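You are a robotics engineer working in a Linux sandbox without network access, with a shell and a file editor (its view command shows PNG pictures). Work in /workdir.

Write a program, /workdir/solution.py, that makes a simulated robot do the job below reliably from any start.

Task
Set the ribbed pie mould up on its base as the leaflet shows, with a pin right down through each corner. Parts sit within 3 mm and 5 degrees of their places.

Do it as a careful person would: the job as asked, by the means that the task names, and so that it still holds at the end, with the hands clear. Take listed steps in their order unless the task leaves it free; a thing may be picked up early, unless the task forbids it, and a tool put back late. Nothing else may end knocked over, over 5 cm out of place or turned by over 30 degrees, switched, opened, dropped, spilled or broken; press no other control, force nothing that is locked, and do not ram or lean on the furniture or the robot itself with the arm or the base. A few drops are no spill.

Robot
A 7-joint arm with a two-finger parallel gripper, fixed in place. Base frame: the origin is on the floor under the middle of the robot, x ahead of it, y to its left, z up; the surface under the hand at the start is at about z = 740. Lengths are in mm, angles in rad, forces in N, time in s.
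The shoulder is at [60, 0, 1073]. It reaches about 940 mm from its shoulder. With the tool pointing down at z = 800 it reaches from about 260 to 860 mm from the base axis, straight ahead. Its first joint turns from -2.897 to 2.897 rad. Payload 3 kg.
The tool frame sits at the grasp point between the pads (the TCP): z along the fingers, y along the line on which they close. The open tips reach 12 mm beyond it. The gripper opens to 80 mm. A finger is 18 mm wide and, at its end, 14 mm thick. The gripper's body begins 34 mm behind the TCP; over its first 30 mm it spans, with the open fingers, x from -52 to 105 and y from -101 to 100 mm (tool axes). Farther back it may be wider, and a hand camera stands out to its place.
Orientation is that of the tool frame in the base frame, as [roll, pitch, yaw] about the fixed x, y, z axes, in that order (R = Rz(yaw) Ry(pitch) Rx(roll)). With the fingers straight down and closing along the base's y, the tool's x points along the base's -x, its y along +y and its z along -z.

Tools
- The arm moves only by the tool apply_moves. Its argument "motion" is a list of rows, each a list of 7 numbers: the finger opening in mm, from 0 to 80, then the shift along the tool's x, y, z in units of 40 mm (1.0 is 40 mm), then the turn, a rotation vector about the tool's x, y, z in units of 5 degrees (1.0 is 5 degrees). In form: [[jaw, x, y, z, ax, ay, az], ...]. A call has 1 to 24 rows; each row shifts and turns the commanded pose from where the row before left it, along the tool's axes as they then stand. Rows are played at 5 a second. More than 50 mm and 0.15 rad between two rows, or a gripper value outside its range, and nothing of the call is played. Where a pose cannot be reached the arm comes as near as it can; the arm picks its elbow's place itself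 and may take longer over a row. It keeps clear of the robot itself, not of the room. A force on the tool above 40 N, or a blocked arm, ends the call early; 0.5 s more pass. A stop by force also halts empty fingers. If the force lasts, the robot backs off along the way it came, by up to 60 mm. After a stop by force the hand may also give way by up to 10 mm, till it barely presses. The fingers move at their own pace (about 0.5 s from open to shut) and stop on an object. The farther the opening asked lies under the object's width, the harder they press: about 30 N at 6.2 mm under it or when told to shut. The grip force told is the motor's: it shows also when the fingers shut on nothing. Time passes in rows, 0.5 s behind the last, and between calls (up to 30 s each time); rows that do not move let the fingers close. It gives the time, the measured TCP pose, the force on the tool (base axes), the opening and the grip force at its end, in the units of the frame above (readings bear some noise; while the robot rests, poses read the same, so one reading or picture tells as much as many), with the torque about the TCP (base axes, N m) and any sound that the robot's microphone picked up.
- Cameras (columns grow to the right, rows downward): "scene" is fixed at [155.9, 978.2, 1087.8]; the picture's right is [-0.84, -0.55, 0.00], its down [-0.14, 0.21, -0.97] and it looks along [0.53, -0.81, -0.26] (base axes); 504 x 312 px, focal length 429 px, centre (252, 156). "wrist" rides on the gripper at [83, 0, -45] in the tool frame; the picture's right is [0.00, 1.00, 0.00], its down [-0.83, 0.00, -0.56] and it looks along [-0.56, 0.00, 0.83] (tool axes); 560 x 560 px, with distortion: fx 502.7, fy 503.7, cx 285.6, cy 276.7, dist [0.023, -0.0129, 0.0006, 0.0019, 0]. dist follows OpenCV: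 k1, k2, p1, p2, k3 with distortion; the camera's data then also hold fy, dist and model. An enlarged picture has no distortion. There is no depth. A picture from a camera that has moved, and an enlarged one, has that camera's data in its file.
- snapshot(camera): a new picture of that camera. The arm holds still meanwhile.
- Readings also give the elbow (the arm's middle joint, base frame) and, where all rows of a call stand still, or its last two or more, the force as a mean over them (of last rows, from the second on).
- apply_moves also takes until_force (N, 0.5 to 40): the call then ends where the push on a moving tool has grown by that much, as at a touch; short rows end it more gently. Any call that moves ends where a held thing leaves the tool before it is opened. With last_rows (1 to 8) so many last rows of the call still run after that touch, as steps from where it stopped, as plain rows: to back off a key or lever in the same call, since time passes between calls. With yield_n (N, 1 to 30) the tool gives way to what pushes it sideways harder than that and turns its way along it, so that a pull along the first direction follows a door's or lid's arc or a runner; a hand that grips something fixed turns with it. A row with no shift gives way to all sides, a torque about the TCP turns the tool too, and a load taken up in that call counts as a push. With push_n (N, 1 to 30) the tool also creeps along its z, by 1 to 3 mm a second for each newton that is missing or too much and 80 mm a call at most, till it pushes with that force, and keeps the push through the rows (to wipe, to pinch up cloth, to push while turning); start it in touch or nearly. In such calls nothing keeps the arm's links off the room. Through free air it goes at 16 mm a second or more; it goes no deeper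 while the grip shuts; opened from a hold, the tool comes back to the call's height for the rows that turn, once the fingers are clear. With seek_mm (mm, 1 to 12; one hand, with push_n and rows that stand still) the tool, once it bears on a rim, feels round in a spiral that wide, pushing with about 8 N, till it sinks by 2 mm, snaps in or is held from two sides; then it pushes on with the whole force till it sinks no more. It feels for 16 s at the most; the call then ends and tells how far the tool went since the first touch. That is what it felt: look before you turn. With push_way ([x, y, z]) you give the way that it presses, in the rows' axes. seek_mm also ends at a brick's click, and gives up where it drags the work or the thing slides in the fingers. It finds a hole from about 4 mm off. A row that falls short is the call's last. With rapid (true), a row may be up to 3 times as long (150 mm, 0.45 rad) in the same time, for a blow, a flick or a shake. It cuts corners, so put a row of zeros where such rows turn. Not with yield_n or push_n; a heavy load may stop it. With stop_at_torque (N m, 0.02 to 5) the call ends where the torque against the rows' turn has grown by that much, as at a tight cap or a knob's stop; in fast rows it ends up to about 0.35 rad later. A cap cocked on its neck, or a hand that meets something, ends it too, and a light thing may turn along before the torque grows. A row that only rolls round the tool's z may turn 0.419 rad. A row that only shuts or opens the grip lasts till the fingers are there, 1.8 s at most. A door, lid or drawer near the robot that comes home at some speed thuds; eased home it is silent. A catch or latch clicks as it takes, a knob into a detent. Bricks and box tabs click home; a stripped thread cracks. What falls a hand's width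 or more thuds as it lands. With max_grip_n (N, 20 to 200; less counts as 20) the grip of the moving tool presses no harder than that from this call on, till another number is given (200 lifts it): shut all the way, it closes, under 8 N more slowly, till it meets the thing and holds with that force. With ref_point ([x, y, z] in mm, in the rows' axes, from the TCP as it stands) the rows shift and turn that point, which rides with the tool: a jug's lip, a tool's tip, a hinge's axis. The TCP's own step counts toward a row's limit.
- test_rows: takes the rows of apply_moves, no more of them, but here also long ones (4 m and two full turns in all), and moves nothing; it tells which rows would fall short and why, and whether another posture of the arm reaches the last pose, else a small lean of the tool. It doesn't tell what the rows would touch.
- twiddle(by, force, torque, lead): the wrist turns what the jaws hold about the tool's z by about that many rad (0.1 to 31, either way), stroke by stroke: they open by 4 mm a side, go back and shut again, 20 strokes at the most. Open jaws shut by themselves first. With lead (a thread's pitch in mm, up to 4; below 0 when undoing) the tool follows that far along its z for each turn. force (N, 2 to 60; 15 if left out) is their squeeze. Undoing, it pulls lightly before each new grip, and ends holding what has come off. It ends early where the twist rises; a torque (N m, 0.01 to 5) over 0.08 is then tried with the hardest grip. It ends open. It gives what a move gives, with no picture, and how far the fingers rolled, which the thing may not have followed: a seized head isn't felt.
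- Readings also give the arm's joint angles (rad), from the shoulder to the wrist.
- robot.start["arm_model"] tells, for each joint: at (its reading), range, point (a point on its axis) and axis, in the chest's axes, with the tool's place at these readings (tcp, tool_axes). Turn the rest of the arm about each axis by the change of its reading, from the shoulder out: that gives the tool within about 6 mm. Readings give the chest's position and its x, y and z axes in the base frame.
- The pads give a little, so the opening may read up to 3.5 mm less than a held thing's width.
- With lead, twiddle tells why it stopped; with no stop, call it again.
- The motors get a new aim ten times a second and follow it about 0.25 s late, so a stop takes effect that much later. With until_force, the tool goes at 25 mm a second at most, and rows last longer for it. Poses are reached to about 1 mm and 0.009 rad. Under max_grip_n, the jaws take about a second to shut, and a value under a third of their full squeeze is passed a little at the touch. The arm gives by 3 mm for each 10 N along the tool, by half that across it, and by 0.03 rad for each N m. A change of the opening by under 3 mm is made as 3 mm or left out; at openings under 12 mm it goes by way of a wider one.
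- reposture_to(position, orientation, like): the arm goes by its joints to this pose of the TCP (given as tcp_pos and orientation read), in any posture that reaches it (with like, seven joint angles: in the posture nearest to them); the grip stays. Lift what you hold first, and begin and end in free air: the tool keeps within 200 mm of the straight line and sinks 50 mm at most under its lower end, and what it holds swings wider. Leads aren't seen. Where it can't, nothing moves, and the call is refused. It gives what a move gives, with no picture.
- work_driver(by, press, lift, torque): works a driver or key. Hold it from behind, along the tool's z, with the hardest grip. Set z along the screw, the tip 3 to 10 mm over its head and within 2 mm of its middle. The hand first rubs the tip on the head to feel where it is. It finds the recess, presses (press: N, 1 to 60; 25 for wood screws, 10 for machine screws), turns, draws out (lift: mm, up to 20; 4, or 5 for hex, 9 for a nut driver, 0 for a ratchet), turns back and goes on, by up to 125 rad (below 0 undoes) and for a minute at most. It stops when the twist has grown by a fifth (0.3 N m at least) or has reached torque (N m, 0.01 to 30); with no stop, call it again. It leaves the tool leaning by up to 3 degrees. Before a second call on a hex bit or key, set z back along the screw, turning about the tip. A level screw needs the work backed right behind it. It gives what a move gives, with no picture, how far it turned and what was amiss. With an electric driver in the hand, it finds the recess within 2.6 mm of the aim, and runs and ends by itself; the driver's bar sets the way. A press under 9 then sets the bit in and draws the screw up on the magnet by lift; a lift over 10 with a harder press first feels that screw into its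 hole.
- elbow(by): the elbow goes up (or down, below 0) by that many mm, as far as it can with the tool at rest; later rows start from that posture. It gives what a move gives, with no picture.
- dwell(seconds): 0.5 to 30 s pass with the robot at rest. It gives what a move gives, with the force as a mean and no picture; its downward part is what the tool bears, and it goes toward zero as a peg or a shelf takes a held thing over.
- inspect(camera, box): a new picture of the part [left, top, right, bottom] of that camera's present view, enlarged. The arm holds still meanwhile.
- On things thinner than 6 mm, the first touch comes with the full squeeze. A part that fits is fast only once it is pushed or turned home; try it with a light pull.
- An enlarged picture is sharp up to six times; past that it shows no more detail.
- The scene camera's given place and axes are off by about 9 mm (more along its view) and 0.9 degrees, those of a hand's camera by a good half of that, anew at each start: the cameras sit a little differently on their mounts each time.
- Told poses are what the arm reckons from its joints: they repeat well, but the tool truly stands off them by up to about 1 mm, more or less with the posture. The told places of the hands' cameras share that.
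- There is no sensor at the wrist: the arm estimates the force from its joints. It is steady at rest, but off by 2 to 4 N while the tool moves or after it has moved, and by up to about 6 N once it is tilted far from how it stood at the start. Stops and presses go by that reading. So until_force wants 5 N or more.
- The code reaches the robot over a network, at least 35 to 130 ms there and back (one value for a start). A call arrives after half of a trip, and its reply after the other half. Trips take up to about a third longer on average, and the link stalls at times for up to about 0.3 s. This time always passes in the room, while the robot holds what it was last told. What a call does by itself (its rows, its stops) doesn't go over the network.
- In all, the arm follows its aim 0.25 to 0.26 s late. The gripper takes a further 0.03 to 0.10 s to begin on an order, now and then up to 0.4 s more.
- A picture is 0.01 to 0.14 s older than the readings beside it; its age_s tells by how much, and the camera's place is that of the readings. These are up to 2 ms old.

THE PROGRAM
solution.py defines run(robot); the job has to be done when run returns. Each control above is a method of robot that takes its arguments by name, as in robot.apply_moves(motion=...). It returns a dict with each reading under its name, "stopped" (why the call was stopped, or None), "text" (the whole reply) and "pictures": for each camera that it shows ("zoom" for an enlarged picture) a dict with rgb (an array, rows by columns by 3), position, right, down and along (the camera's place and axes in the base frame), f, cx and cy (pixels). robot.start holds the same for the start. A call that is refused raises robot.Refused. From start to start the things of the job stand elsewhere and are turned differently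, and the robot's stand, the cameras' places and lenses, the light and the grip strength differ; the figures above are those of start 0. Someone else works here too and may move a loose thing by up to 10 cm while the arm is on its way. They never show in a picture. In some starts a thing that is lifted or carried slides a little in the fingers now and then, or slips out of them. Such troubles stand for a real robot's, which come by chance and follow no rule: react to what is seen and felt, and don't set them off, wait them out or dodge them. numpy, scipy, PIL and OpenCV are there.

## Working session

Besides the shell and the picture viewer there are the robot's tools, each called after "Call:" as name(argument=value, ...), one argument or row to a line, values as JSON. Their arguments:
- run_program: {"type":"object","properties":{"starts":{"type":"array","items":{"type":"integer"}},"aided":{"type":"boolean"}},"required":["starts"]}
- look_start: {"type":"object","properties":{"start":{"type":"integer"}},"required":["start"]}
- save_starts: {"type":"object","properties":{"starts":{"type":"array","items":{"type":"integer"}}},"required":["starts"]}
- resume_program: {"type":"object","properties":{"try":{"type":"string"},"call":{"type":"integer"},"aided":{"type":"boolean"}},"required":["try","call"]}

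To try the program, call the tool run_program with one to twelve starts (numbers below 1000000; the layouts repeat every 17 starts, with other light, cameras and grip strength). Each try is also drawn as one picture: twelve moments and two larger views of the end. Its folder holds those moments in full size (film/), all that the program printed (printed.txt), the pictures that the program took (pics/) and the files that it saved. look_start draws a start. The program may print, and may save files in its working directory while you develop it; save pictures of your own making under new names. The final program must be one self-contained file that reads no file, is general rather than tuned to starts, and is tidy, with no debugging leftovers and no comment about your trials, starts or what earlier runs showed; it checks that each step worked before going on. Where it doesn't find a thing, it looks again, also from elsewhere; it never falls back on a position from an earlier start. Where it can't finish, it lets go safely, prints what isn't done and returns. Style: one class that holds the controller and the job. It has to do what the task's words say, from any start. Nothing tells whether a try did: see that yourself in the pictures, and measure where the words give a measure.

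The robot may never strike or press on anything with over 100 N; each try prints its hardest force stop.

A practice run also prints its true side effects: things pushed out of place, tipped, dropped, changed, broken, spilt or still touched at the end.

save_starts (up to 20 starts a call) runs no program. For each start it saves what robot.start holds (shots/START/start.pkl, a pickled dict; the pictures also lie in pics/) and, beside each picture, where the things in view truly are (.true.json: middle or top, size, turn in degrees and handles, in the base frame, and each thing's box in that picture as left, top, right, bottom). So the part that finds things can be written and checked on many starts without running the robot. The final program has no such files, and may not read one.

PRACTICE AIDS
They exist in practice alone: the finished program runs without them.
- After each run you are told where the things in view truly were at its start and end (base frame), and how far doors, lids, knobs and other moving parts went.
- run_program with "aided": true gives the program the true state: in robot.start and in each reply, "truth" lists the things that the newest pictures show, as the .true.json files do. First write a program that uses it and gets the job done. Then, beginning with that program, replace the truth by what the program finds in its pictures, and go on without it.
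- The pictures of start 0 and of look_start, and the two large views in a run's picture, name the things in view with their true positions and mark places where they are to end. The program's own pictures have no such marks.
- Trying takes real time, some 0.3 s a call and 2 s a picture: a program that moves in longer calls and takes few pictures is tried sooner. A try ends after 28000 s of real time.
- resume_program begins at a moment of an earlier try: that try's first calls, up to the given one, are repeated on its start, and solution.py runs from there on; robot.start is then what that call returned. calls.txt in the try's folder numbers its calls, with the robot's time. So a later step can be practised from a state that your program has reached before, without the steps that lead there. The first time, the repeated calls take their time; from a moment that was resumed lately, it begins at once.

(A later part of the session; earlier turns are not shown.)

View /workdir/pics/a.png

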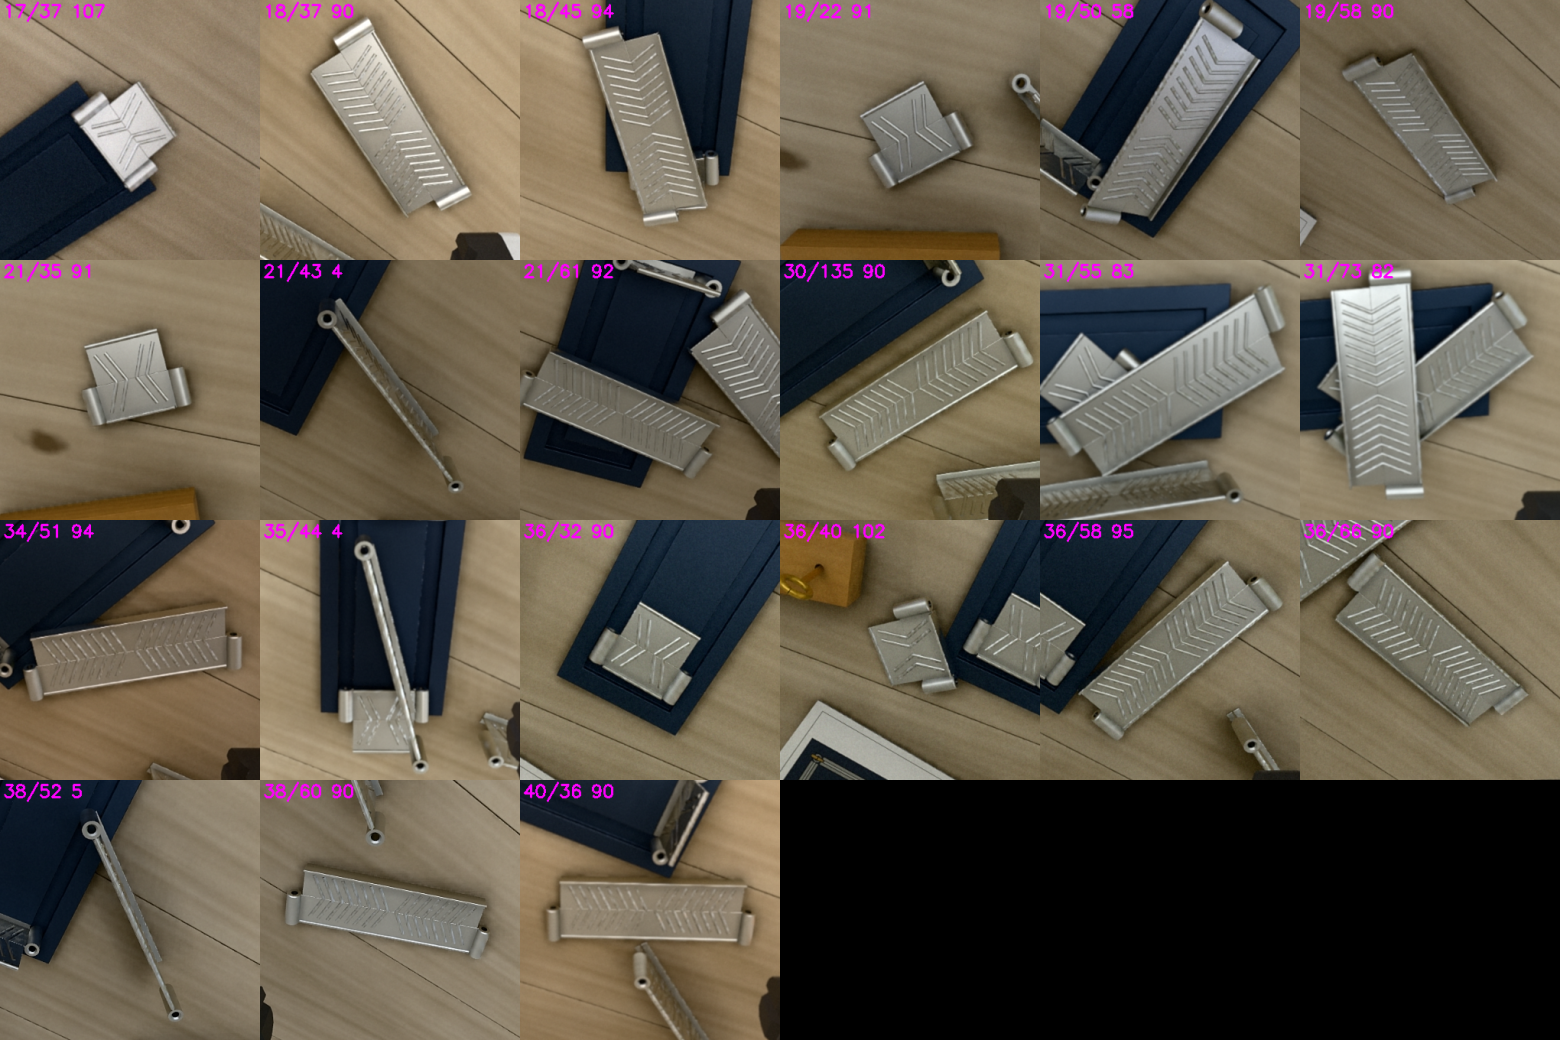

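```bash
cd /workdir && cat build.sh && wc -l dev/p*.py && cat dev/p1_geom.py
```

```text
#!/bin/sh
# ./build.sh final | ./build.sh [drop settings, e.g. '(0.4, 2, "end side pin")']
cd /workdir; cat dev/p1_geom.py dev/p2_fit.py dev/p3_find.py dev/p4_plan.py dev/p5_job.py > dev/clean.py
if [ "$1" = final ]; then cp dev/clean.py solution.py; else cat dev/clean.py > solution.py; sed "s/@DROPS@/${1:-None}/" dev/p9_dev.py >> solution.py; fi
python -c "import ast;ast.parse(open('/workdir/solution.py').read())" && wc -l solution.py
   245 dev/p1_geom.py
   274 dev/p2_fit.py
   303 dev/p3_find.py
   135 dev/p4_plan.py
   979 dev/p5_job.py
   122 dev/p9_dev.py
  2058 total
"""Sets the ribbed pie mould up on its base: two ends, two sides, then a pin through each corner.

Everything is measured with the hand camera, by fitting the edges of the known parts to its
pictures.  Lengths are in mm and angles in rad; a pose is a 4 x 4 matrix in the base frame.
"""
from contextlib import suppress
from itertools import chain, product
from types import SimpleNamespace as Record

import cv2
import numpy as np
from scipy.ndimage import gaussian_filter1d, map_coordinates
from scipy.optimize import least_squares
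from scipy.spatial.transform import Rotation

DEG = np.pi / 180
EX, EY, EZ = np.eye(3)
TABLE_Z = 740.0
SHOULDER = np.array([60.0, 0.0, 1073.0])
HAND_BOXES = [((-52, -101, -64), (105, 101, -34)), ((-70, -105, -230), (125, 105, -64))]
HAND_CORNERS = np.array([corner for low, high in HAND_BOXES for corner in product(*zip(low, high))])
FINGER_HALF, FINGER_TIP = 9.25, 12.0

# The base: origin under its middle, x along it.  The walls stand in its groove.
BASE_HALF, BASE_TOP, GROOVE_FLOOR = (114.8, 59.8), 8.0, 3.0
CORNER_X, CORNER_Y = 90.0, 36.0
# A wall: origin under the middle of its foot, x along it, a hinge tube at each end.
TUBE_R, SINK_R, BORE_R, SINK_DEPTH = 6.5, 4.25, 3.0, 1.25
WALL_TOP, BEAD_Z, BEAD_R, FOOT_HALF, FOOT_TOP = 61.8, 59.85, 1.8, 5.85, 1.35
# A pin: origin in the middle of its ring, z up, the ring in the x-z plane.
RING_R, WIRE_R, SHAFT_R, PIN_LENGTH, CONE_LENGTH, TIP_R = 8.8, 2.2, 2.4, 77.0, 5.0, 0.8
# Gripped across its rim, the ring settles between the jaws askew by this angle.
RING_SKEW = 15 * DEG
# The pin holder: origin under its middle, x along its row of holes.
HOLDER_HALF, HOLDER_TOP, HOLDER_HOLES, RING_Z = (90.0, 25.0), 36.0, (-67.5, -22.5, 22.5, 67.5), 83.0
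# The leaflet: origin in the middle of its lower edge, z up the leaning sheet, y toward its back.
SHEET_HALF, SHEET_HEIGHT, SHEET_LEAN = 210.0, 297.0, 26.8 * DEG


def box(half_x, half_y, bottom, top, x=0.0):
    return np.array([x - half_x, -half_y, bottom]), np.array([x + half_x, half_y, top])


def wall_kind(name, rank, span, half, tube, offsets):
    """span is the distance of the tubes from the middle, half that of the plate's ends, tube their heights."""
    boxes = [box(half, BEAD_R, 0, WALL_TOP), box(half, FOOT_HALF, 0, FOOT_TOP)]
    return Record(name=name, rank=rank, span=span, half=half, tube=tube,
                  boxes=boxes + [box(TUBE_R, TUBE_R, *tube, x) for x in (-span, span)],
                  thickness=2 * BEAD_R, offsets=offsets, heights=(50, 56, 62),
                  pitches=(0, 6, 12, 18), rolls=(0, 5, 10, 15, 20, 26),
                  width=WALL_TOP, middle=WALL_TOP / 2, foot=WALL_TOP / 2, rest=6.3)


# Standing, a part is gripped across its thickness, at one of the offsets and heights, with one of the pitches and
# rolls (degrees).  Lying, it is gripped across its width at the z of its middle, which is then rest above the
# table and foot away from its lower end.
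END = wall_kind("end", 0, CORNER_Y, 28.7, (0.0, 29.5), (0, 10, -10))
SIDE = wall_kind("side", 1, CORNER_X, 82.9, (30.6, WALL_TOP), (30, 20, 40, 50))
PIN = Record(name="pin", rank=2, boxes=[box(RING_R + WIRE_R, WIRE_R, -11, 11), box(SHAFT_R, SHAFT_R, -PIN_LENGTH, -11)],
             thickness=2 * WIRE_R, offsets=(0, 3, -3), heights=(3,), pitches=(0, 6, 12, 18), rolls=(0, 3, 6),
             width=2 * (RING_R + WIRE_R), middle=0.0, foot=PIN_LENGTH, rest=WIRE_R)
BASE = Record(name="base", boxes=[box(*BASE_HALF, 0, GROOVE_FLOOR)])
HOLDER = Record(name="pin holder", boxes=[box(*HOLDER_HALF, 0, HOLDER_TOP)])
LEAFLET = Record(name="leaflet", boxes=[box(SHEET_HALF, 1, 0, SHEET_HEIGHT)])


# ---------------------------------------------------------------- poses

def pose(position=(0, 0, 0), turn=(0, 0, 0)):
    """The pose at this position, turned by this rotation vector."""
    T = np.eye(4)
    T[:3, :3], T[:3, 3] = Rotation.from_rotvec(turn).as_matrix(), position
    return T


def upright(position, yaw):
    return pose(position, (0, 0, yaw))


def lying(kind, position, yaw):
    """The pose of a part that lies flat with its middle at this position, its foot a right angle left of yaw."""
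    return upright(position, yaw) @ pose(turn=(np.pi / 2, 0, 0)) @ pose((0, 0, -kind.middle))


def along_axis(position, axis):
    """The pose at this position with its z along the axis and its x level."""
    return upright(position, np.arctan2(axis[1], axis[0]) + np.pi / 2) @ pose(turn=(np.arccos(axis[2]), 0, 0))


def spun(T, width):
    """A pin's pose in the tool frame, turned about its shaft so that the ring lies between jaws of this width."""
    return T @ upright((0, 0, 0), np.arctan2(T[1, 1], T[1, 0]) - (width < RING_R + WIRE_R) * np.pi / 2)


def beside(T, half, point):
    """How far the point is outside the rectangle with these half sides round T, seen from above."""
    return length(np.maximum(np.abs(apply(inv(T), point)[:2]) - half, 0))


def middle_of(part):
    return apply(part.pose, (0, 0, part.kind.middle))


def lies(T):
    return T[2, 2] < 0.7


def inv(T):
    return np.linalg.inv(T)


def apply(T, points):
    return np.asarray(points, float) @ T[:3, :3].T + T[:3, 3]


def shifted(T, by):
    return pose(by) @ T


def turn_of(T):
    return Rotation.from_matrix(T[:3, :3]).as_rotvec()


def yaw_of(T):
    return np.arctan2(T[1, 0], T[0, 0])


def wrap(angle, period=2 * np.pi):
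    return (angle + period / 2) % period - period / 2


def length(v):
    return np.linalg.norm(v, axis=-1)


def unit(v):
    return v / np.maximum(length(v), 1e-9)[..., None]


def level(angle):
    """The level unit vector in this direction."""
    return np.array([np.cos(angle), np.sin(angle), 0.0])


def hand(position, heading, pitch=0.0, roll=0.0):
    """The tool pointing down with its camera facing along heading; pitch turns the view downward."""
    return upright(position, heading) @ pose(turn=(0, np.pi, 0)) @ pose(turn=(roll, 0, 0)) @ pose(turn=(0, pitch, 0))


def lean_and_heading(T):
    """Splits a tool pose into its lean from straight down (a rotation vector) and its heading."""
    axis = np.cross(-EZ, T[:3, 2])
    lean = unit(axis) * np.arctan2(length(axis), -T[2, 2])
    return lean, wrap(yaw_of(pose(turn=-lean) @ T) + np.pi)


# ---------------------------------------------------------------- camera

def camera_pose(picture):
    """The pose that is told for the camera of a picture."""
    axes = np.column_stack([picture["right"], picture["down"], picture["along"]])
    return pose(picture["position"], Rotation.from_matrix(axes).as_rotvec())


def view_of(picture, mount, camera, **state):
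    """A picture with its lens, its pose (the told one, corrected by mount) and the state in which it was taken."""
    told = camera_pose(picture)
    return Record(rgb=np.asarray(picture["rgb"], np.float32), told=told, pose=told @ mount,
                  tool=told @ mount @ inv(camera), **state,
                  f=np.array([picture["f"], picture.get("fy", picture["f"])]),
                  c=np.array([picture["cx"], picture["cy"]]) - 0.5,
                  dist=np.asarray(picture.get("dist", np.zeros(5)), float))


def distort(view, q):
    k1, k2, p1, p2, k3 = view.dist
    x, y = np.moveaxis(np.clip(q, -1.2, 1.2), -1, 0)
    r2 = x * x + y * y
    gain = r2 * (k1 + r2 * (k2 + r2 * k3))
    return q + np.stack([x * gain + 2 * p1 * x * y + p2 * (r2 + 2 * x * x),
                         y * gain + p1 * (r2 + 2 * y * y) + 2 * p2 * x * y], -1)


def project(view, points):
    q = (points - view.pose[:3, 3]) @ view.pose[:3, :3]
    return distort(view, q[..., :2] / np.maximum(q[..., 2:], 1e-3)) * view.f + view.c


def rays(view, pixels):
    seen = (np.asarray(pixels, float) - view.c) / view.f
    q = seen
    for _ in range(4):
        q = q + seen - distort(view, q)
    return unit(np.concatenate([q, np.ones_like(q[..., :1])], -1) @ view.pose[:3, :3].T)


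def on_plane(view, pixels, z):
    """Where the rays of these pixels come down to the height z."""
    d, eye = rays(view, pixels), view.pose[:3, 3]
    return eye + d * ((z - eye[2]) / np.minimum(d[..., 2], -1e-3))[..., None]


def inside(view, pixels, margin=0):
    return np.all((pixels >= margin) & (pixels <= np.array(view.rgb.shape[1::-1]) - 1 - margin), -1)


def sample(image, pixels):
    """The image's channels at these pixels."""
    at = [pixels[..., 1], pixels[..., 0]]
    return np.stack([map_coordinates(image[..., k], at, order=1, mode="nearest") for k in range(image.shape[2])], -1)


def behind_box(eye, points, low, high):
    """Which of the points the box hides from the eye."""
    d = points - eye
    d = np.where(np.abs(d) < 1e-9, 1e-9, d)
    a, b = (np.asarray(low) - eye) / d, (np.asarray(high) - eye) / d
    enter, leave = np.minimum(a, b).max(-1), np.maximum(a, b).min(-1)
    return (enter < leave) & (enter < 1) & (leave > 0)


def finger_boxes(opening):
    """The fingers as boxes (low corner, high corner) in the tool frame."""
    y = opening / 2
    parts = [((-10, y, -8), (10, y + 15, 12)), ((-12, y, -20), (12, y + 22, -8)), ((-13, y, -40), (13, y + 28, -20))]
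    return parts + [((lo[0], -hi[1], lo[2]), (hi[0], -lo[1], hi[2])) for lo, hi in parts]


def behind_fingers(view, points):
    to_tool = inv(view.tool)
    eye, points = apply(to_tool, view.pose[:3, 3]), apply(to_tool, points)
    hidden = np.zeros(points.shape[:-1], bool)
    for low, high in finger_boxes(view.opening):
        hidden |= behind_box(eye, points, np.array(low) - (1.5, 0.3, 1.5), np.array(high) + (1.5, 0.3, 1.5))
    return hidden


def behind_things(things, view, points, margin=0.7):
    """Which of the points these things hide in the view."""
    hidden = np.zeros(points.shape[:-1], bool)
    for thing in things:
        eye, local = apply(inv(thing.pose), view.pose[:3, 3]), apply(inv(thing.pose), points)
        for low, high in thing.kind.boxes:
            hidden |= behind_box(eye, local, low - margin, high + margin)
    return hidden
```

```bash
cd /workdir && cat dev/p2_fit.py dev/p3_find.py
```

```text
# ---------------------------------------------------------------- outlines of the parts
# An outline is a function of the eye's place in the part's frame.  It gives the edges seen from there
# as rows of [point, tangent, way toward the brighter side (zero where that is not known)].

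def line(a, b, count, brighter=(0, 0, 0)):
    a, b = np.asarray(a, float), np.asarray(b, float)
    points = a + np.linspace(0, 1, count)[:, None] * (b - a)
    return np.stack(np.broadcast_arrays(points, unit(b - a), np.asarray(brighter, float)), 1)


def circle(centre, radius, count, brighter_outside=0):
    angle = np.arange(count) * 2 * np.pi / count
    out = np.stack([np.cos(angle), np.sin(angle), 0 * angle], 1)
    return np.stack([centre + radius * out, np.cross(EZ, out), brighter_outside * out], 1)


def rod(eye, a, b, radius, count, brighter_outside=0, end_radius=None):
    """The two flanks of a round rod from a to b."""
    a, b = np.asarray(a, float), np.asarray(b, float)
    axis = unit(b - a)
    toward = eye - a - axis * ((eye - a) @ axis)
    sine = min(radius / length(toward), 0.9)
    flanks = [sine * unit(toward) + s * np.sqrt(1 - sine ** 2) * np.cross(axis, unit(toward)) for s in (-1, 1)]
    end_radius = radius if end_radius is None else end_radius
    return np.concatenate([line(a + radius * n, b + end_radius * n, count, brighter_outside * n) for n in flanks])


def behind_tube(eye, points, x, heights):
    """Which of the points the upright tube at (x, 0) hides from the eye."""
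    d, start = eye - points, points[:, :2] - (x, 0)
    a, b = (d[:, :2] ** 2).sum(1) + 1e-9, (start * d[:, :2]).sum(1)
    root = b * b - a * ((start ** 2).sum(1) - (TUBE_R - 0.2) ** 2)
    enter, leave = [(-b + s * np.sqrt(np.maximum(root, 0))) / a for s in (-1, 1)]
    levels = (np.array(heights)[:, None] - points[:, 2]) / (d[:, 2] + 1e-9)
    return (root > 0) & (np.maximum(np.maximum(enter, levels.min(0)), 1e-3) < np.minimum(leave, levels.max(0)))


def behind_plate(kind, eye, points):
    """Which of a wall's own points its plate, bead and foot hide from the eye."""
    cores = (0.7, 0, BEAD_Z), (BEAD_R - 0.6, BEAD_Z - 1.2, BEAD_Z + 1.2), (FOOT_HALF - 0.3, 0, 0.8)
    return np.any([behind_box(eye, points, *box(kind.half - 0.3, *core)) for core in cores], 0)


def box_outline(half, top, brighter_outside):
    def outline(eye):
        edges = []
        for across, along, reach, run in ((EX, EY, half[0], half[1] - 3), (EY, EX, half[1], half[0] - 3)):
            for out in (across, -across):
                middle = out * reach + EZ * (0 if eye @ out > reach else top)
                edges.append(line(middle - along * run, middle + along * run, int(run / 2), brighter_outside * out))
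        return np.concatenate(edges)
    return outline


base_outline = box_outline(BASE_HALF, BASE_TOP, 1)


def mouth_outline(eye, centre=(0, 0, 0), count=32):
    """The top of a tube: its rim, its countersink and its dark bore."""
    centre = np.asarray(centre, float)
    bore = circle(centre - SINK_DEPTH * EZ, BORE_R, count, 1)
    sight = eye - bore[:, 0]
    through = bore[:, 0] + sight * SINK_DEPTH / sight[:, 2:] - centre
    return np.concatenate([circle(centre, TUBE_R, count), circle(centre, SINK_R, count),
                           bore[length(through) < SINK_R - 0.3]])


def wall_outline(kind, sunk=0.0):
    """A wall's edges, without those in its lowest sunk mm."""
    def outline(eye):
        count, run = int(kind.half / 1.5), kind.half - 1
        edges = np.concatenate(
            [rod(eye, (-run, 0, BEAD_Z), (run, 0, BEAD_Z), BEAD_R, count)]
            + [line((-run, y, FOOT_TOP), (run, y, FOOT_TOP), count) for y in (-FOOT_HALF, FOOT_HALF)]
            + [line((x, -5, FOOT_TOP), (x, 5, FOOT_TOP), 6) for x in (-kind.half, kind.half)])
        low, high = kind.tube
        tubes = []
        for x in (-kind.span, kind.span):
            edges = edges[~behind_tube(eye, edges[:, 0], x, kind.tube)]
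            hem = circle(np.array([x, 0, low]), TUBE_R, 32)
            hem = hem[(unit(eye - hem[:, 0]) * (hem[:, 0] - (x, 0, low))).sum(1) > 0.3]
            tubes += [mouth_outline(eye, (x, 0, high)), hem, rod(eye, (x, 0, low + 1), (x, 0, high - 1), TUBE_R, 12)]
        edges = np.concatenate([edges] + tubes)
        return edges[~behind_plate(kind, eye, edges[:, 0]) & (edges[:, 0, 2] >= sunk)]
    return outline


def flat_outline(kind):
    """The edges of a wall that lies with its y up."""
    def outline(eye):
        count, run, (low, high) = int(kind.half / 2.5), kind.half - 1, kind.tube
        free = (high + 2, BEAD_Z - 2) if low == 0 else (2, low - 2)
        edges = [rod(eye, (-run, 0, BEAD_Z), (run, 0, BEAD_Z), BEAD_R, count),
                 line((-run, FOOT_HALF, FOOT_TOP / 2), (run, FOOT_HALF, FOOT_TOP / 2), 2 * count)]
        for s in (-1, 1):
            edges += [line((s * kind.half, 0, free[0]), (s * kind.half, 0, free[1]), 12),
                      rod(eye, (s * kind.span, 0, low + 1), (s * kind.span, 0, high - 1), TUBE_R, 12)]
            edges += [circle(np.array([s * kind.span, 0, z]), TUBE_R, 16)[1:8] for z in kind.tube]
        return np.concatenate(edges)
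    return outline


def mould_outline(parts):
    """The base with the walls among these parts, whose poses are given in its frame."""
    def outline(eye):
        view = Record(pose=pose(eye))
        edges = base_outline(eye)
        pieces = [edges[~behind_things(parts, view, edges[:, 0])]]
        for part in parts:
            if part.kind is not PIN:
                edges = wall_outline(part.kind, BASE_TOP)(apply(inv(part.pose), eye)) @ part.pose[:3, :3].T
                edges[:, 0] += part.pose[:3, 3]
                pieces.append(edges[~behind_things([p for p in parts if p is not part], view, edges[:, 0])])
        return np.concatenate(pieces)
    return outline


def finger_outline(opening):
    """The edges of the fingertips and of the seams behind the pads, in the tool frame."""
    y = opening / 2
    edges = np.concatenate([edge for s in (-1, 1) for edge in (
        line((8.6, s * (y + 9.43), -5), (8.6, s * (y + 9.43), 5), 10, s * EY),
        line((6.85, s * (y + 1.5), 11.47), (6.85, s * (y + 8.5), 11.47), 8, EZ))])
    return lambda eye: edges


def ring_outline(eye):
    """A pin's ring, seen more or less from its face."""
    angle = np.linspace(-60, 240, 31) * DEG
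    out = np.stack([np.cos(angle), 0 * angle, np.sin(angle)], 1)
    tangent = np.cross(EY, out)
    flank = unit(np.cross(tangent, RING_R * out - eye))
    return np.concatenate([np.stack([RING_R * out + WIRE_R * n, tangent, -n], 1) for n in (flank, -flank)])


def point_outline(eye):
    """The lower half of a pin's shaft, and its point."""
    neck, tip = (CONE_LENGTH - PIN_LENGTH) * EZ, (TIP_R - PIN_LENGTH) * EZ
    across = unit(np.cross(EZ, eye - tip))
    out = unit(np.cross(across, eye - tip))
    return np.concatenate([rod(eye, -44 * EZ, neck + 2 * EZ, SHAFT_R, 9, -1), rod(eye, neck, tip, SHAFT_R, 8, -1, TIP_R),
                           line(tip + TIP_R * out - 0.2 * across, tip + TIP_R * out + 0.2 * across, 5, -out)])


def pin_outline(eye):
    return np.concatenate([ring_outline(eye), rod(eye, -14 * EZ, -42 * EZ, SHAFT_R, 15, -1), point_outline(eye)])


# ---------------------------------------------------------------- fitting outlines to pictures

def tone(view):
    """The picture, smoothed, on a scale where equal steps mean about equal contrast."""
    if not hasattr(view, "tone"):
        view.tone = cv2.GaussianBlur(view.rgb, (0, 0), 0.6) / np.median(view.rgb.mean(2).clip(90, None))
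    return view.tone


def find_edges(view, outline, T, reach, paint=tone, others=()):
    """Seeks each edge of the outline in the picture, up to reach mm to either side of where T puts it."""
    eye = view.pose[:3, 3]
    edges = outline(apply(inv(T), eye))
    points = apply(T, edges[:, 0])
    pixels = project(view, points)
    seen = inside(view, pixels, 3)
    if others is not None:
        seen &= ~behind_fingers(view, points) & ~behind_things(others, view, points)
    edges, points, pixels = edges[seen], points[seen], pixels[seen]
    if not len(points):
        return None
    normal = unit(project(view, points + 0.05 * edges[:, 1] @ T[:3, :3].T) - pixels) @ [[0, 1], [-1, 0]]
    polarity = np.sign(((project(view, points + 0.05 * edges[:, 2] @ T[:3, :3].T) - pixels) * normal).sum(1))
    scale = view.f[0] / ((points - eye) @ view.pose[:3, 2])
    width = np.maximum(reach * scale, 1.5)
    step = max(0.33, width.max() / 40)
    offsets = np.arange(-np.ceil(width.max() / step) - 6, np.ceil(width.max() / step) + 7) * step
    profile = sample(paint(view), pixels[:, None] + normal[:, None] * offsets[:, None])
    slope = gaussian_filter1d(profile, 1.5, axis=1, order=1) / step
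    strength = np.where(polarity[:, None] == 0, np.sqrt((slope ** 2).mean(2)), slope.mean(2) * polarity[:, None])
    before, here, after = strength[:, :-2], strength[:, 1:-1], strength[:, 2:]
    away = np.abs(offsets[1:-1]) / width[:, None]
    merit = np.where((here >= before) & (here > after) & (away <= 1), here * (1 - 0.6 * away ** 2), 0)
    at = np.arange(len(points)), merit.argmax(1)
    offset = offsets[1:-1][at[1]] + step * (before[at] - after[at]) / np.minimum(
        2 * (before[at] - 2 * here[at] + after[at]), -1e-9)
    weight = np.where(merit[at] > 0, np.clip((here[at] - 0.012) / 0.04, 0, 1), 0)
    pixels = pixels + normal * np.where(weight > 0, offset, 0)[:, None]
    tangent = normal @ [[0, 1], [-1, 0]]
    lengthwise = np.sqrt(((sample(paint(view), pixels + tangent) - sample(paint(view), pixels - tangent)) ** 2).mean(1))
    weight *= np.clip(2 - 2.5 * lengthwise / np.maximum(here[at], 1e-6) / 2, 0, 1)
    return Record(view=view, points=edges[:, 0], pixels=pixels, normal=normal, weight=weight, scale=scale, width=width)


def misfit(found, T):
    return ((project(found.view, apply(T, found.points)) - found.pixels) * found.normal).sum(1)


def fit(views, outline, guess, spread, reaches, paint=tone, others=(), play=0.04):
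    """Moves the outline from guess onto the edges in the pictures.

    spread tells how far it may be from guess, along and about its own axes; reaches gives the width
    of the search in each round; others are the things that may hide it besides the fingers (None:
    not even those); play is how many mm plain edges may stray.  The result holds the pose, the
    square of its distance from guess in spreads (effort), the outline's points that are in view,
    how well each was found there (hits) and the mean of that (support).
    """
    spread = np.asarray(spread, float)
    free = np.flatnonzero(spread)
    change = np.zeros(6)

    def posed(x):
        return guess @ pose(x[:3], x[3:])

    for reach in reaches:
        found = [f for f in (find_edges(v, outline, posed(change), reach, paint, others) for v in views) if f]
        if not found:
            return Record(pose=guess, points=np.zeros((0, 3)), hits=np.zeros(0), support=0.0, effort=0.0)
        weight, scale, width = (np.concatenate([getattr(f, k) for f in found]) for k in ("weight", "scale", "width"))
        noise = np.hypot(0.3, play * scale) if paint is tone else np.hypot(0.6, 0.25 * scale)

        def residual(x):
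            return np.concatenate([misfit(f, posed(x)) for f in found])

        error = residual(change)
        slopes = np.stack([(residual(change + 1e-4 * np.eye(6)[k]) - error) / 1e-4 for k in free], 1)
        step = np.zeros(len(free))
        for tolerance in (1.0, 0.6, 0.35, 0.25, 0.25):
            miss = (error + slopes @ step) / np.maximum(tolerance * width, noise)
            trust = weight / (1 + miss ** 2) ** 2 / (3 * noise) ** 2
            certainty = slopes.T @ (slopes * trust[:, None]) + np.diag(spread[free] ** -2)
            step = -np.linalg.solve(certainty, slopes.T @ (trust * error) + change[free] / spread[free] ** 2)
        change[free] += step
    hits = weight * (np.abs(residual(change)) < 2 * noise)
    return Record(pose=posed(change), points=np.concatenate([f.points for f in found]), hits=hits,
                  support=hits.mean(), effort=((change[free] / spread[free]) ** 2).sum())


def best_fit(views, outline, guess, changes, *settings, enough=1.0, **options):
    """Fits from guess and, unless that finds enough support, from these changes of it, which must do clearly better."""
    fits = [fit(views, outline, guess, *settings, **options)]
    if fits[0].support < enough:
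        fits += [fit(views, outline, guess @ change, *settings, **options) for change in changes]
    return max(fits, key=lambda found: found.support - 0.03 * min(found.effort, 4) + 0.06 * (found is fits[0]))


def fit_mount(views, base):
    """Finds how the camera sits on the hand from views of the base and the fingers: (mount, base), or None."""
    def unpack(x):
        return pose(x[:3], x[3:6]), shifted(base, x[6:9]) @ upright((0, 0, 0), x[9])

    def residual(x):
        mount, T = unpack(x)
        for view in views:
            view.pose = view.told @ mount
        prior = np.r_[x[:3] / 20, x[3:6] / (2 * DEG), (T[2, 3] - TABLE_Z) / 1.5]
        return np.concatenate([misfit(f, T) * f.weight * 0.5 for f in on_base]
                              + [misfit(f, f.view.tool) * f.weight for f in on_fingers] + [prior])

    def edges(view, outline, guess, spread, reaches, others):
        own = fit([view], outline, guess, spread, reaches, others=others)
        return [find_edges(view, outline, own.pose, reaches[-1], others=others)] if own.support > 0.5 else []

    x, on_fingers = np.zeros(10), []
    for doubt in (25, 8, 4):
        on_base = [f for view in views for f in edges(
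            view, base_outline, unpack(x)[1], (doubt, doubt, 3, 0, 0, 0.02), (doubt, doubt / 2, doubt / 4, 1.5, 1.5), ())]
        if len(on_base) < 4:
            return None
        x = least_squares(residual, x, loss="soft_l1", f_scale=0.4, x_scale="jac").x
        residual(x)
        on_fingers = [f for view in views for f in edges(
            view, finger_outline(view.opening), view.tool, (4, 4, 4, 0.01, 0, 0.01), (4, 2.5, 1.2, 1), None)]
    return unpack(x) if len(on_fingers) > 2 and np.percentile(np.abs(residual(x)), 75) < 0.6 else None


# ---------------------------------------------------------------- finding things

def hue(view):
    """How warm each pixel's colour is: the log of red over blue."""
    smooth = cv2.GaussianBlur(view.rgb, (0, 0), 1.0)
    return np.log((smooth[..., 0] + 8) / (smooth[..., 2] + 8))


def clear_of_fingers(view):
    """The mask of the pixels that the fingers don't cover."""
    mask = np.ones(view.rgb.shape[:2], np.uint8)
    for low, high in finger_boxes(view.opening):
        corners = np.array(np.meshgrid(*zip(low, high))).reshape(3, -1).T
        hull = cv2.convexHull(project(view, apply(view.tool, corners)).clip(-5000, 5000).astype(np.int32))
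        cv2.fillConvexPoly(mask, hull, 0)
    return mask > 0


def patches(view, mask, z, least, grain=5):
    """The mask's patches of at least so many mm2 and grain px across, each as the smallest rectangle round it at height z."""
< truncated lines 297-314 >
...hes(view, mask, TABLE_Z + BASE_TOP, 2500) if p.size[0] < 290 and p.size[1] < 175]


def whole_base(view, z):
    """The base, where the picture shows all of it, else None."""
    for patch in base_patches(view):
        if np.all(np.abs(patch.size / BASE_HALF / 2 - 1) < 0.18):
            patch.pose[2, 3] = z
            found = fit([view], base_outline, patch.pose, (20, 20, 20, 0, 0, 0.2), (12, 6, 3, 1.5))
            if found.support > 0.55:
                return found.pose
    return None


def plan_view(view, image, z, step):
    """The image as from straight above, on a grid at height z: (its points, the values, which are in view)."""
    corners = on_plane(view, list(product((0, image.shape[1]), (0, image.shape[0]))), z)
    eye = view.pose[:3, 3]
    low, high = [np.clip(f(corners[:, :2], 0), eye[:2] - 520, eye[:2] + 520) for f in (np.min, np.max)]
    grid = np.stack(np.meshgrid(np.arange(low[0], high[0], step), np.arange(low[1], high[1], step), [z]), -1)[:, :, 0]
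    pixels = project(view, grid).astype(np.float32)
    valid = inside(view, pixels, 6) & (cv2.remap(clear_of_fingers(view).astype(np.uint8), pixels, None, 0) > 0)
    return grid, cv2.remap(image.astype(np.float32), pixels, None, cv2.INTER_LINEAR), valid


def bores(view, z):
    """Places at height z where the picture shows a dark spot of a bore's size, the clearest first."""
    grid, plan, valid = plan_view(view, np.log(view.rgb.mean(2) + 15), z, 0.8)
    plan = cv2.GaussianBlur(plan, (0, 0), 1.1)
    ring = np.stack([np.roll(plan, (round(6 * np.sin(a)), round(6 * np.cos(a))), (0, 1))
                     for a in np.arange(10) * np.pi / 5])
    depth = cv2.GaussianBlur(np.partition(ring, 1, axis=0)[1] - plan, (0, 0), 0.8)
    peaks = (depth == cv2.dilate(depth, np.ones((9, 9)))) & (depth > 0.2) & valid
    return grid[peaks][np.argsort(-depth[peaks])][:60]


def glint(view, T, kind):
    """For points along a wall's bead: whether they are in view, and how surely a bright line runs there."""
    points = apply(T, line((2 - kind.half, 0, BEAD_Z + 1), (kind.half - 2, 0, BEAD_Z + 1), 24)[:, 0])
    across = unit(np.cross(T[:3, 0], points - view.pose[:3, 3]))
    pixels = project(view, points[:, None] + across[:, None] * np.arange(-5, 5.1, 0.5)[:, None])
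    profile = sample(tone(view), pixels)[..., 2]
    height = profile[:, 6:15].max(1) - np.maximum(profile[:, :8].min(1), profile[:, 13:].min(1))
    seen = inside(view, pixels[:, 10], 3) & ~behind_fingers(view, points)
    return seen, seen * np.clip((height - 0.05) / 0.12, 0, 1)


def wall_likeness(kind, views, fits):
    """From 0 to 1, how well the pictures show both mouths of a wall and both halves of its bead."""
    x, z = np.concatenate([f.points for f in fits]).T[::2]
    hits = np.concatenate([f.hits for f in fits])
    mouth = (np.abs(x) > kind.half + 0.1) & (z > kind.tube[1] - SINK_DEPTH - 0.1)
    seen, bright = np.sum([glint(view, f.pose, kind) for view, f in zip(views, fits)], 0).reshape(2, 2, -1).sum(2)
    parts = [hits[piece].sum() / (piece.sum() + 4) for piece in (mouth & (x < 0), mouth & (x > 0))]
    return np.prod(np.r_[parts, bright / (seen + 1)] + 0.02) ** 0.25


def walls_in(views, kind, z, others):
    """The walls of this kind that stand at height z in these pictures, the likeliest first."""
    spots = [(spot, view) for view in views for spot in bores(view, z + kind.tube[1] - SINK_DEPTH)
             if not behind_things(others, view, spot)]
    places = np.array([spot for spot, _ in spots]).reshape(-1, 3)
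    outline, found = wall_outline(kind), []
    apart = np.abs(length(places[:, None] - places) - 2 * kind.span)
    for i, j in zip(*np.nonzero(np.triu(apart < 2 + kind.span / 40))):
        way = places[j] - places[i]
        guess = upright((*(places[i] + way / 2)[:2], z), np.arctan2(way[1], way[0]))
        pair = [spots[i][1]] if spots[i][1] is spots[j][1] else [spots[i][1], spots[j][1]]
        fits = [fit([view], outline, guess, (1.5, 1.5, 0.5, 0, 0, 0.02), (1.2, 0.7)) for view in pair]
        found.append(Record(kind=kind, pose=guess, likeness=wall_likeness(kind, pair, fits)))
    walls = []
    for wall in sorted(found, key=lambda wall: -wall.likeness):
        if wall.likeness > 0.48 and all(length(wall.pose[:3, 3] - other.pose[:3, 3]) > 18 for other in walls):
            walls.append(wall)
    return walls


def table_warmth(view):
    """The usual warmth in a picture that shows mostly the table."""
    light = view.rgb.mean(2)
    return np.median(hue(view)[light > np.percentile(light, 40)])


def leaflet_in(views):
    """The leaflet, or None: a straight border from table to paper, with print on the paper behind it."""
    best, best_score = None, 0.5
    grid = np.stack(np.meshgrid(np.arange(-210, 211, 6.0), [0], np.arange(20, 130, 6.0)), -1).reshape(-1, 3)
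    rim = line((-600, 0, 0), (600, 0, 0), 241)[:, 0]
    maps = []
    for view in views:
        light, pale = cv2.GaussianBlur(view.rgb.mean(2), (0, 0), 1), hue(view) < view.warmth - 0.13
        top = np.percentile(light, 90)
        maps.append(np.stack([pale & (light > 0.7 * top), ~pale, light < 0.4 * top, clear_of_fingers(view)], -1).astype(np.float32))

    def shares(points):
        """How much of paper, table and print the pictures show at these points."""
        total = np.zeros(points.shape[:-1] + (4,))
        for view, kinds in zip(views, maps):
            pixels = project(view, points)
            seen = sample(kinds, pixels)
            total += seen * (seen[..., 3:] * inside(view, pixels)[..., None])
        return np.moveaxis(total[..., :3] / np.maximum(total[..., 3:], 1), -1, 0)

    for view, kinds in zip(views, maps):
        paper = cv2.morphologyEx((kinds[..., 0] * kinds[..., 3]).astype(np.uint8), cv2.MORPH_OPEN, np.ones((3, 3)))
        lines = cv2.HoughLinesP(cv2.Canny(paper * 255, 50, 100), 1, 0.5 * DEG, 70, minLineLength=130, maxLineGap=12)
        for ends in [] if lines is None else lines.reshape(-1, 2, 2)[:12]:
            a, b = on_plane(view, ends, TABLE_Z)
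            if np.cross(b - a, view.pose[:3, 3] - a)[2] > 0:
                a, b = b, a
            T = upright((a + b) / 2, np.arctan2(*(b - a)[1::-1]))
            sheet = T @ pose(turn=(-SHEET_LEAN, 0, 0))
            border = shares(apply(sheet, rim + 5 * EZ))[0] * shares(apply(T, rim - 8 * EY))[1]
            run = np.convolve(border, np.ones(85), "same")
            middle = rim[np.flatnonzero(run >= run.max() - 0.5)].mean(0)
            paper_share, _, print_share = shares(apply(sheet, grid + middle)).mean(1)
            score = run.max() / 85 * min(paper_share / 0.4, 1) * min(print_share / 0.08, 1)
            if score > best_score:
                best, best_score = Record(kind=LEAFLET, pose=sheet @ pose(middle)), score
    return best


def orange(view):
    """A picture that is bright where the colour is as strong as that of the holder's wood or of brass."""
    if not hasattr(view, "orange"):
        smooth = cv2.GaussianBlur(view.rgb, (0, 0), 0.8)
        view.orange = ((smooth[..., 0] - smooth[..., 2]) / (smooth[..., 0] + smooth[..., 2] + 20))[..., None]
    return view.orange


holder_outline = box_outline(HOLDER_HALF, HOLDER_TOP, -1)


def holder_in(views, z):
    """The pin holder, or None: an orange block of the right size."""
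    found = []
    for view in views:
        red, green = np.moveaxis(cv2.GaussianBlur(view.rgb[..., :2], (0, 0), 1), -1, 0)
        wood = (hue(view) > view.warmth + 0.45) & (green > 0.42 * red)
        for patch in patches(view, wood, z + 0.7 * HOLDER_TOP, 5000, 17):
            if 150 < patch.size[0] < 240 and patch.size[1] < 130:
                patch.pose[2, 3] = z
                found.append(fit([view], holder_outline, patch.pose, (20, 20, 1, 0, 0, 0.2), (25, 15, 8, 3, 1.5), orange))
    found = [f for f in found if f.support > 0.5]
    return Record(kind=HOLDER, pose=max(found, key=lambda f: f.hits.sum()).pose) if found else None


def ring_at(view, guess, spread, others):
    """The fit of the ring of a standing pin, which may be turned any way."""
    turns = [upright((0, 0, 0), turn * DEG) for turn in range(20, 180, 20)]
    return best_fit([view], ring_outline, guess, turns, spread, (4, 2.5, 1.2, 0.6), orange, others, enough=0.5)


def pins_in(view, holder):
    """The pins that stand in the holder, each with its lean along the row of holes and with its turn, if that is large."""
    pins = []
    for x in HOLDER_HOLES:
        ring = ring_at(view, holder.pose @ pose((x, 0, RING_Z)), (3, 2, 0.5, 0, 0, 0.1), ())
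        if ring.support > 0.4:
            on_holder = inv(holder.pose) @ ring.pose
            aside, turn = on_holder[0, 3] - x, wrap(yaw_of(on_holder), np.pi)
            standing = pose((x + aside, 0, RING_Z), (0, aside / (RING_Z - 0.6 * HOLDER_TOP), 0))
            pins.append(Record(kind=PIN, pose=holder.pose @ standing @ upright((0, 0, 0), turn * (abs(turn) > 25 * DEG))))
    return pins


def brass(view):
    """A picture that is bright where the colour is that of brass, which is yellower than the holder's wood."""
    if not hasattr(view, "brass"):
        red, green, blue = np.moveaxis(np.log(cv2.GaussianBlur(view.rgb, (0, 0), 0.9) + 8), -1, 0)
        warm = red - blue - view.warmth
        ruddy = red - green - np.median((red - green)[np.abs(warm) < 0.15])
        view.brass = (np.clip(warm - 0.15, 0, 0.7) * np.clip((warm - 6 * ruddy) / 0.2 + 0.8, 0, 1))[..., None]
    return view.brass


def stray_brass(view, others):
    """The mask of the brass in the picture that is neither a pin among these things nor a drawing on the leaflet."""
    mask = cv2.morphologyEx(np.uint8(brass(view)[..., 0] > 0.36), cv2.MORPH_OPEN, np.ones((3, 3))) & clear_of_fingers(view) > 0
    far = view.pose[:3, 3] + 2000 * rays(view, np.argwhere(mask)[:, ::-1])
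    mask[mask] = ~np.any([behind_things([thing for thing in others + view.load if thing.kind is kind], view, far, margin)
                          for kind, margin in ((PIN, 3), (LEAFLET, 0))], 0)
    return mask


def brass_cloud(views, z, others):
    """Points from the height z up at which two pictures show stray brass and none plainly shows anything else."""
    masks = [stray_brass(view, others) for view in views]
    points = np.concatenate([on_plane(view, 3 * np.argwhere(mask[::3, ::3])[:, None, ::-1], z + np.arange(0, 100, 1.7))
                             for view, mask in zip(views, masks)]).reshape(-1, 3)
    ayes = noes = 0
    for view, mask in zip(views, masks):
        pixels = project(view, points)
        shown = inside(view, pixels) & ~behind_fingers(view, points) & ~behind_things(others + view.load, view, points, 0)
        stray, any_brass = sample(np.dstack([mask, brass(view)]), pixels).T
        ayes, noes = ayes + (shown & (stray > 0.5)), noes + (shown & (any_brass < 0.2))
    return points[(ayes > 1) & (noes == 0)]


def off_wire(T, points):
    """How far the points are from the middle line of the wire of a pin at T."""
    x, y, z = apply(inv(T), points).T
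    return np.minimum(np.hypot(np.hypot(x, z) - RING_R, y),
                      length(np.c_[x, y, z - np.clip(z, 2 - PIN_LENGTH, -RING_R)]))


def fallen_pin(views, z, others):
    """The fit of a pin that lies or leans in any way above the height z, from pictures of it from all round; or None."""
    random = np.random.default_rng(0)
    points = random.permutation(brass_cloud(views, z, others))[:800]
    if len(points) < 30:
        return None
    shaft, most = None, 0
    for a, b in random.choice(points, (400, 2)):
        along = (points - a) @ unit(b - a)
        on_line = (length(points - a - along[:, None] * unit(b - a)) < 3) & (np.abs(along) < PIN_LENGTH)
        if (count := len(set(along[on_line] // 3))) > most:
            shaft, most = points[on_line], count
    middle = shaft.mean(0)
    axis = np.linalg.svd(shaft - middle, full_matrices=False)[2][0]
    fits = []
    for way, spin in product((axis, -axis), (0, 45, 90, 135)):
        foot, head = np.percentile((shaft - middle) @ way, (1, 99))
        guesses = [along_axis(middle + ring * way, way) @ upright((0, 0, 0), spin * DEG)
                   for ring in (head - RING_R - 1, foot + PIN_LENGTH - 1)]
        change = least_squares(lambda x: off_wire(guesses[0] @ pose(x[:3], x[3:]), points), np.zeros(6),
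                               loss="arctan", f_scale=3.5, x_scale=(1, 1, 1, 0.03, 0.03, 0.1), max_nfev=20).x
        fits += [fit(views, pin_outline, T, (2, 2, 3, 0.04, 0.04, 0.3), (4, 2, 1.2, 0.8), brass, others)
                 for T in guesses + [guesses[0] @ pose(change[:3], change[3:])]]
    explained = np.array([(off_wire(found.pose, points) < 3.5).sum() for found in fits])
    sunk = np.array([max(0, z - 2 - found.pose[2, 3] + RING_R * length(found.pose[2, [0, 2]])) for found in fits])
    return fits[np.argmax([found.support for found in fits] + explained / (explained.max() + 1) - sunk / 10)]


def fit_lying(views, kind, guess, reaches, others):
    """Measures a part that lies about flat.  One picture can't tell its height and tilt, so these then stay."""
    deep = len(views) > 1
    outline, paint = (pin_outline, brass) if kind is PIN else (flat_outline(kind), tone)
    return fit(views, outline, guess, (5, 4 * deep, 5, 0.15 * deep, 0.1, 0.06 * deep), reaches, paint, others)


def lying_in(view, kind, z, others):
    """Walls of this kind that may lie at about the height z: patches of their colour and shape, the likeliest first."""
    light, step = view.rgb.mean(2), 1.5
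    colour = np.clip((view.warmth - 0.06 - hue(view)) / 0.08, 0, 1) * (light > 0.4 * np.percentile(light, 75))
    grid, plan, valid = plan_view(view, colour, z + kind.rest, step)
    plan *= valid
    plan[plan > 0] *= ~behind_things(others, view, grid[plan > 0])
    ticks = np.arange(-72, 73) * step
    local = apply(inv(lying(kind, (0, 0, 0), 0)), np.stack(np.meshgrid(ticks, ticks, [0]), -1)[:, :, 0])
    shape = np.any([np.all((local >= low) & (local <= high), -1) for low, high in kind.boxes], 0).astype(np.float32)
    band = cv2.dilate(shape, np.ones((13, 13))) - cv2.dilate(shape, np.ones((3, 3)))
    stencil = shape / shape.sum() - band / band.sum()
    found = []
    for degrees in range(0, 360, 4):
        turned = cv2.warpAffine(stencil, cv2.getRotationMatrix2D((72, 72), -degrees, 1), stencil.shape)
        _, likeness, _, (column, row) = cv2.minMaxLoc(cv2.filter2D(plan, -1, turned, borderType=cv2.BORDER_CONSTANT))
        found.append(Record(kind=kind, pose=lying(kind, grid[row, column], degrees * DEG), likeness=likeness))
    parts = []
    for part in sorted(found, key=lambda part: -part.likeness):
        if part.likeness > 0.35 and all(length(middle_of(part) - middle_of(other)) > 30
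                                        or part.pose[:3, 2] @ other.pose[:3, 2] < 0.8 for other in parts):
            parts.append(part)
    return parts[:6]
```

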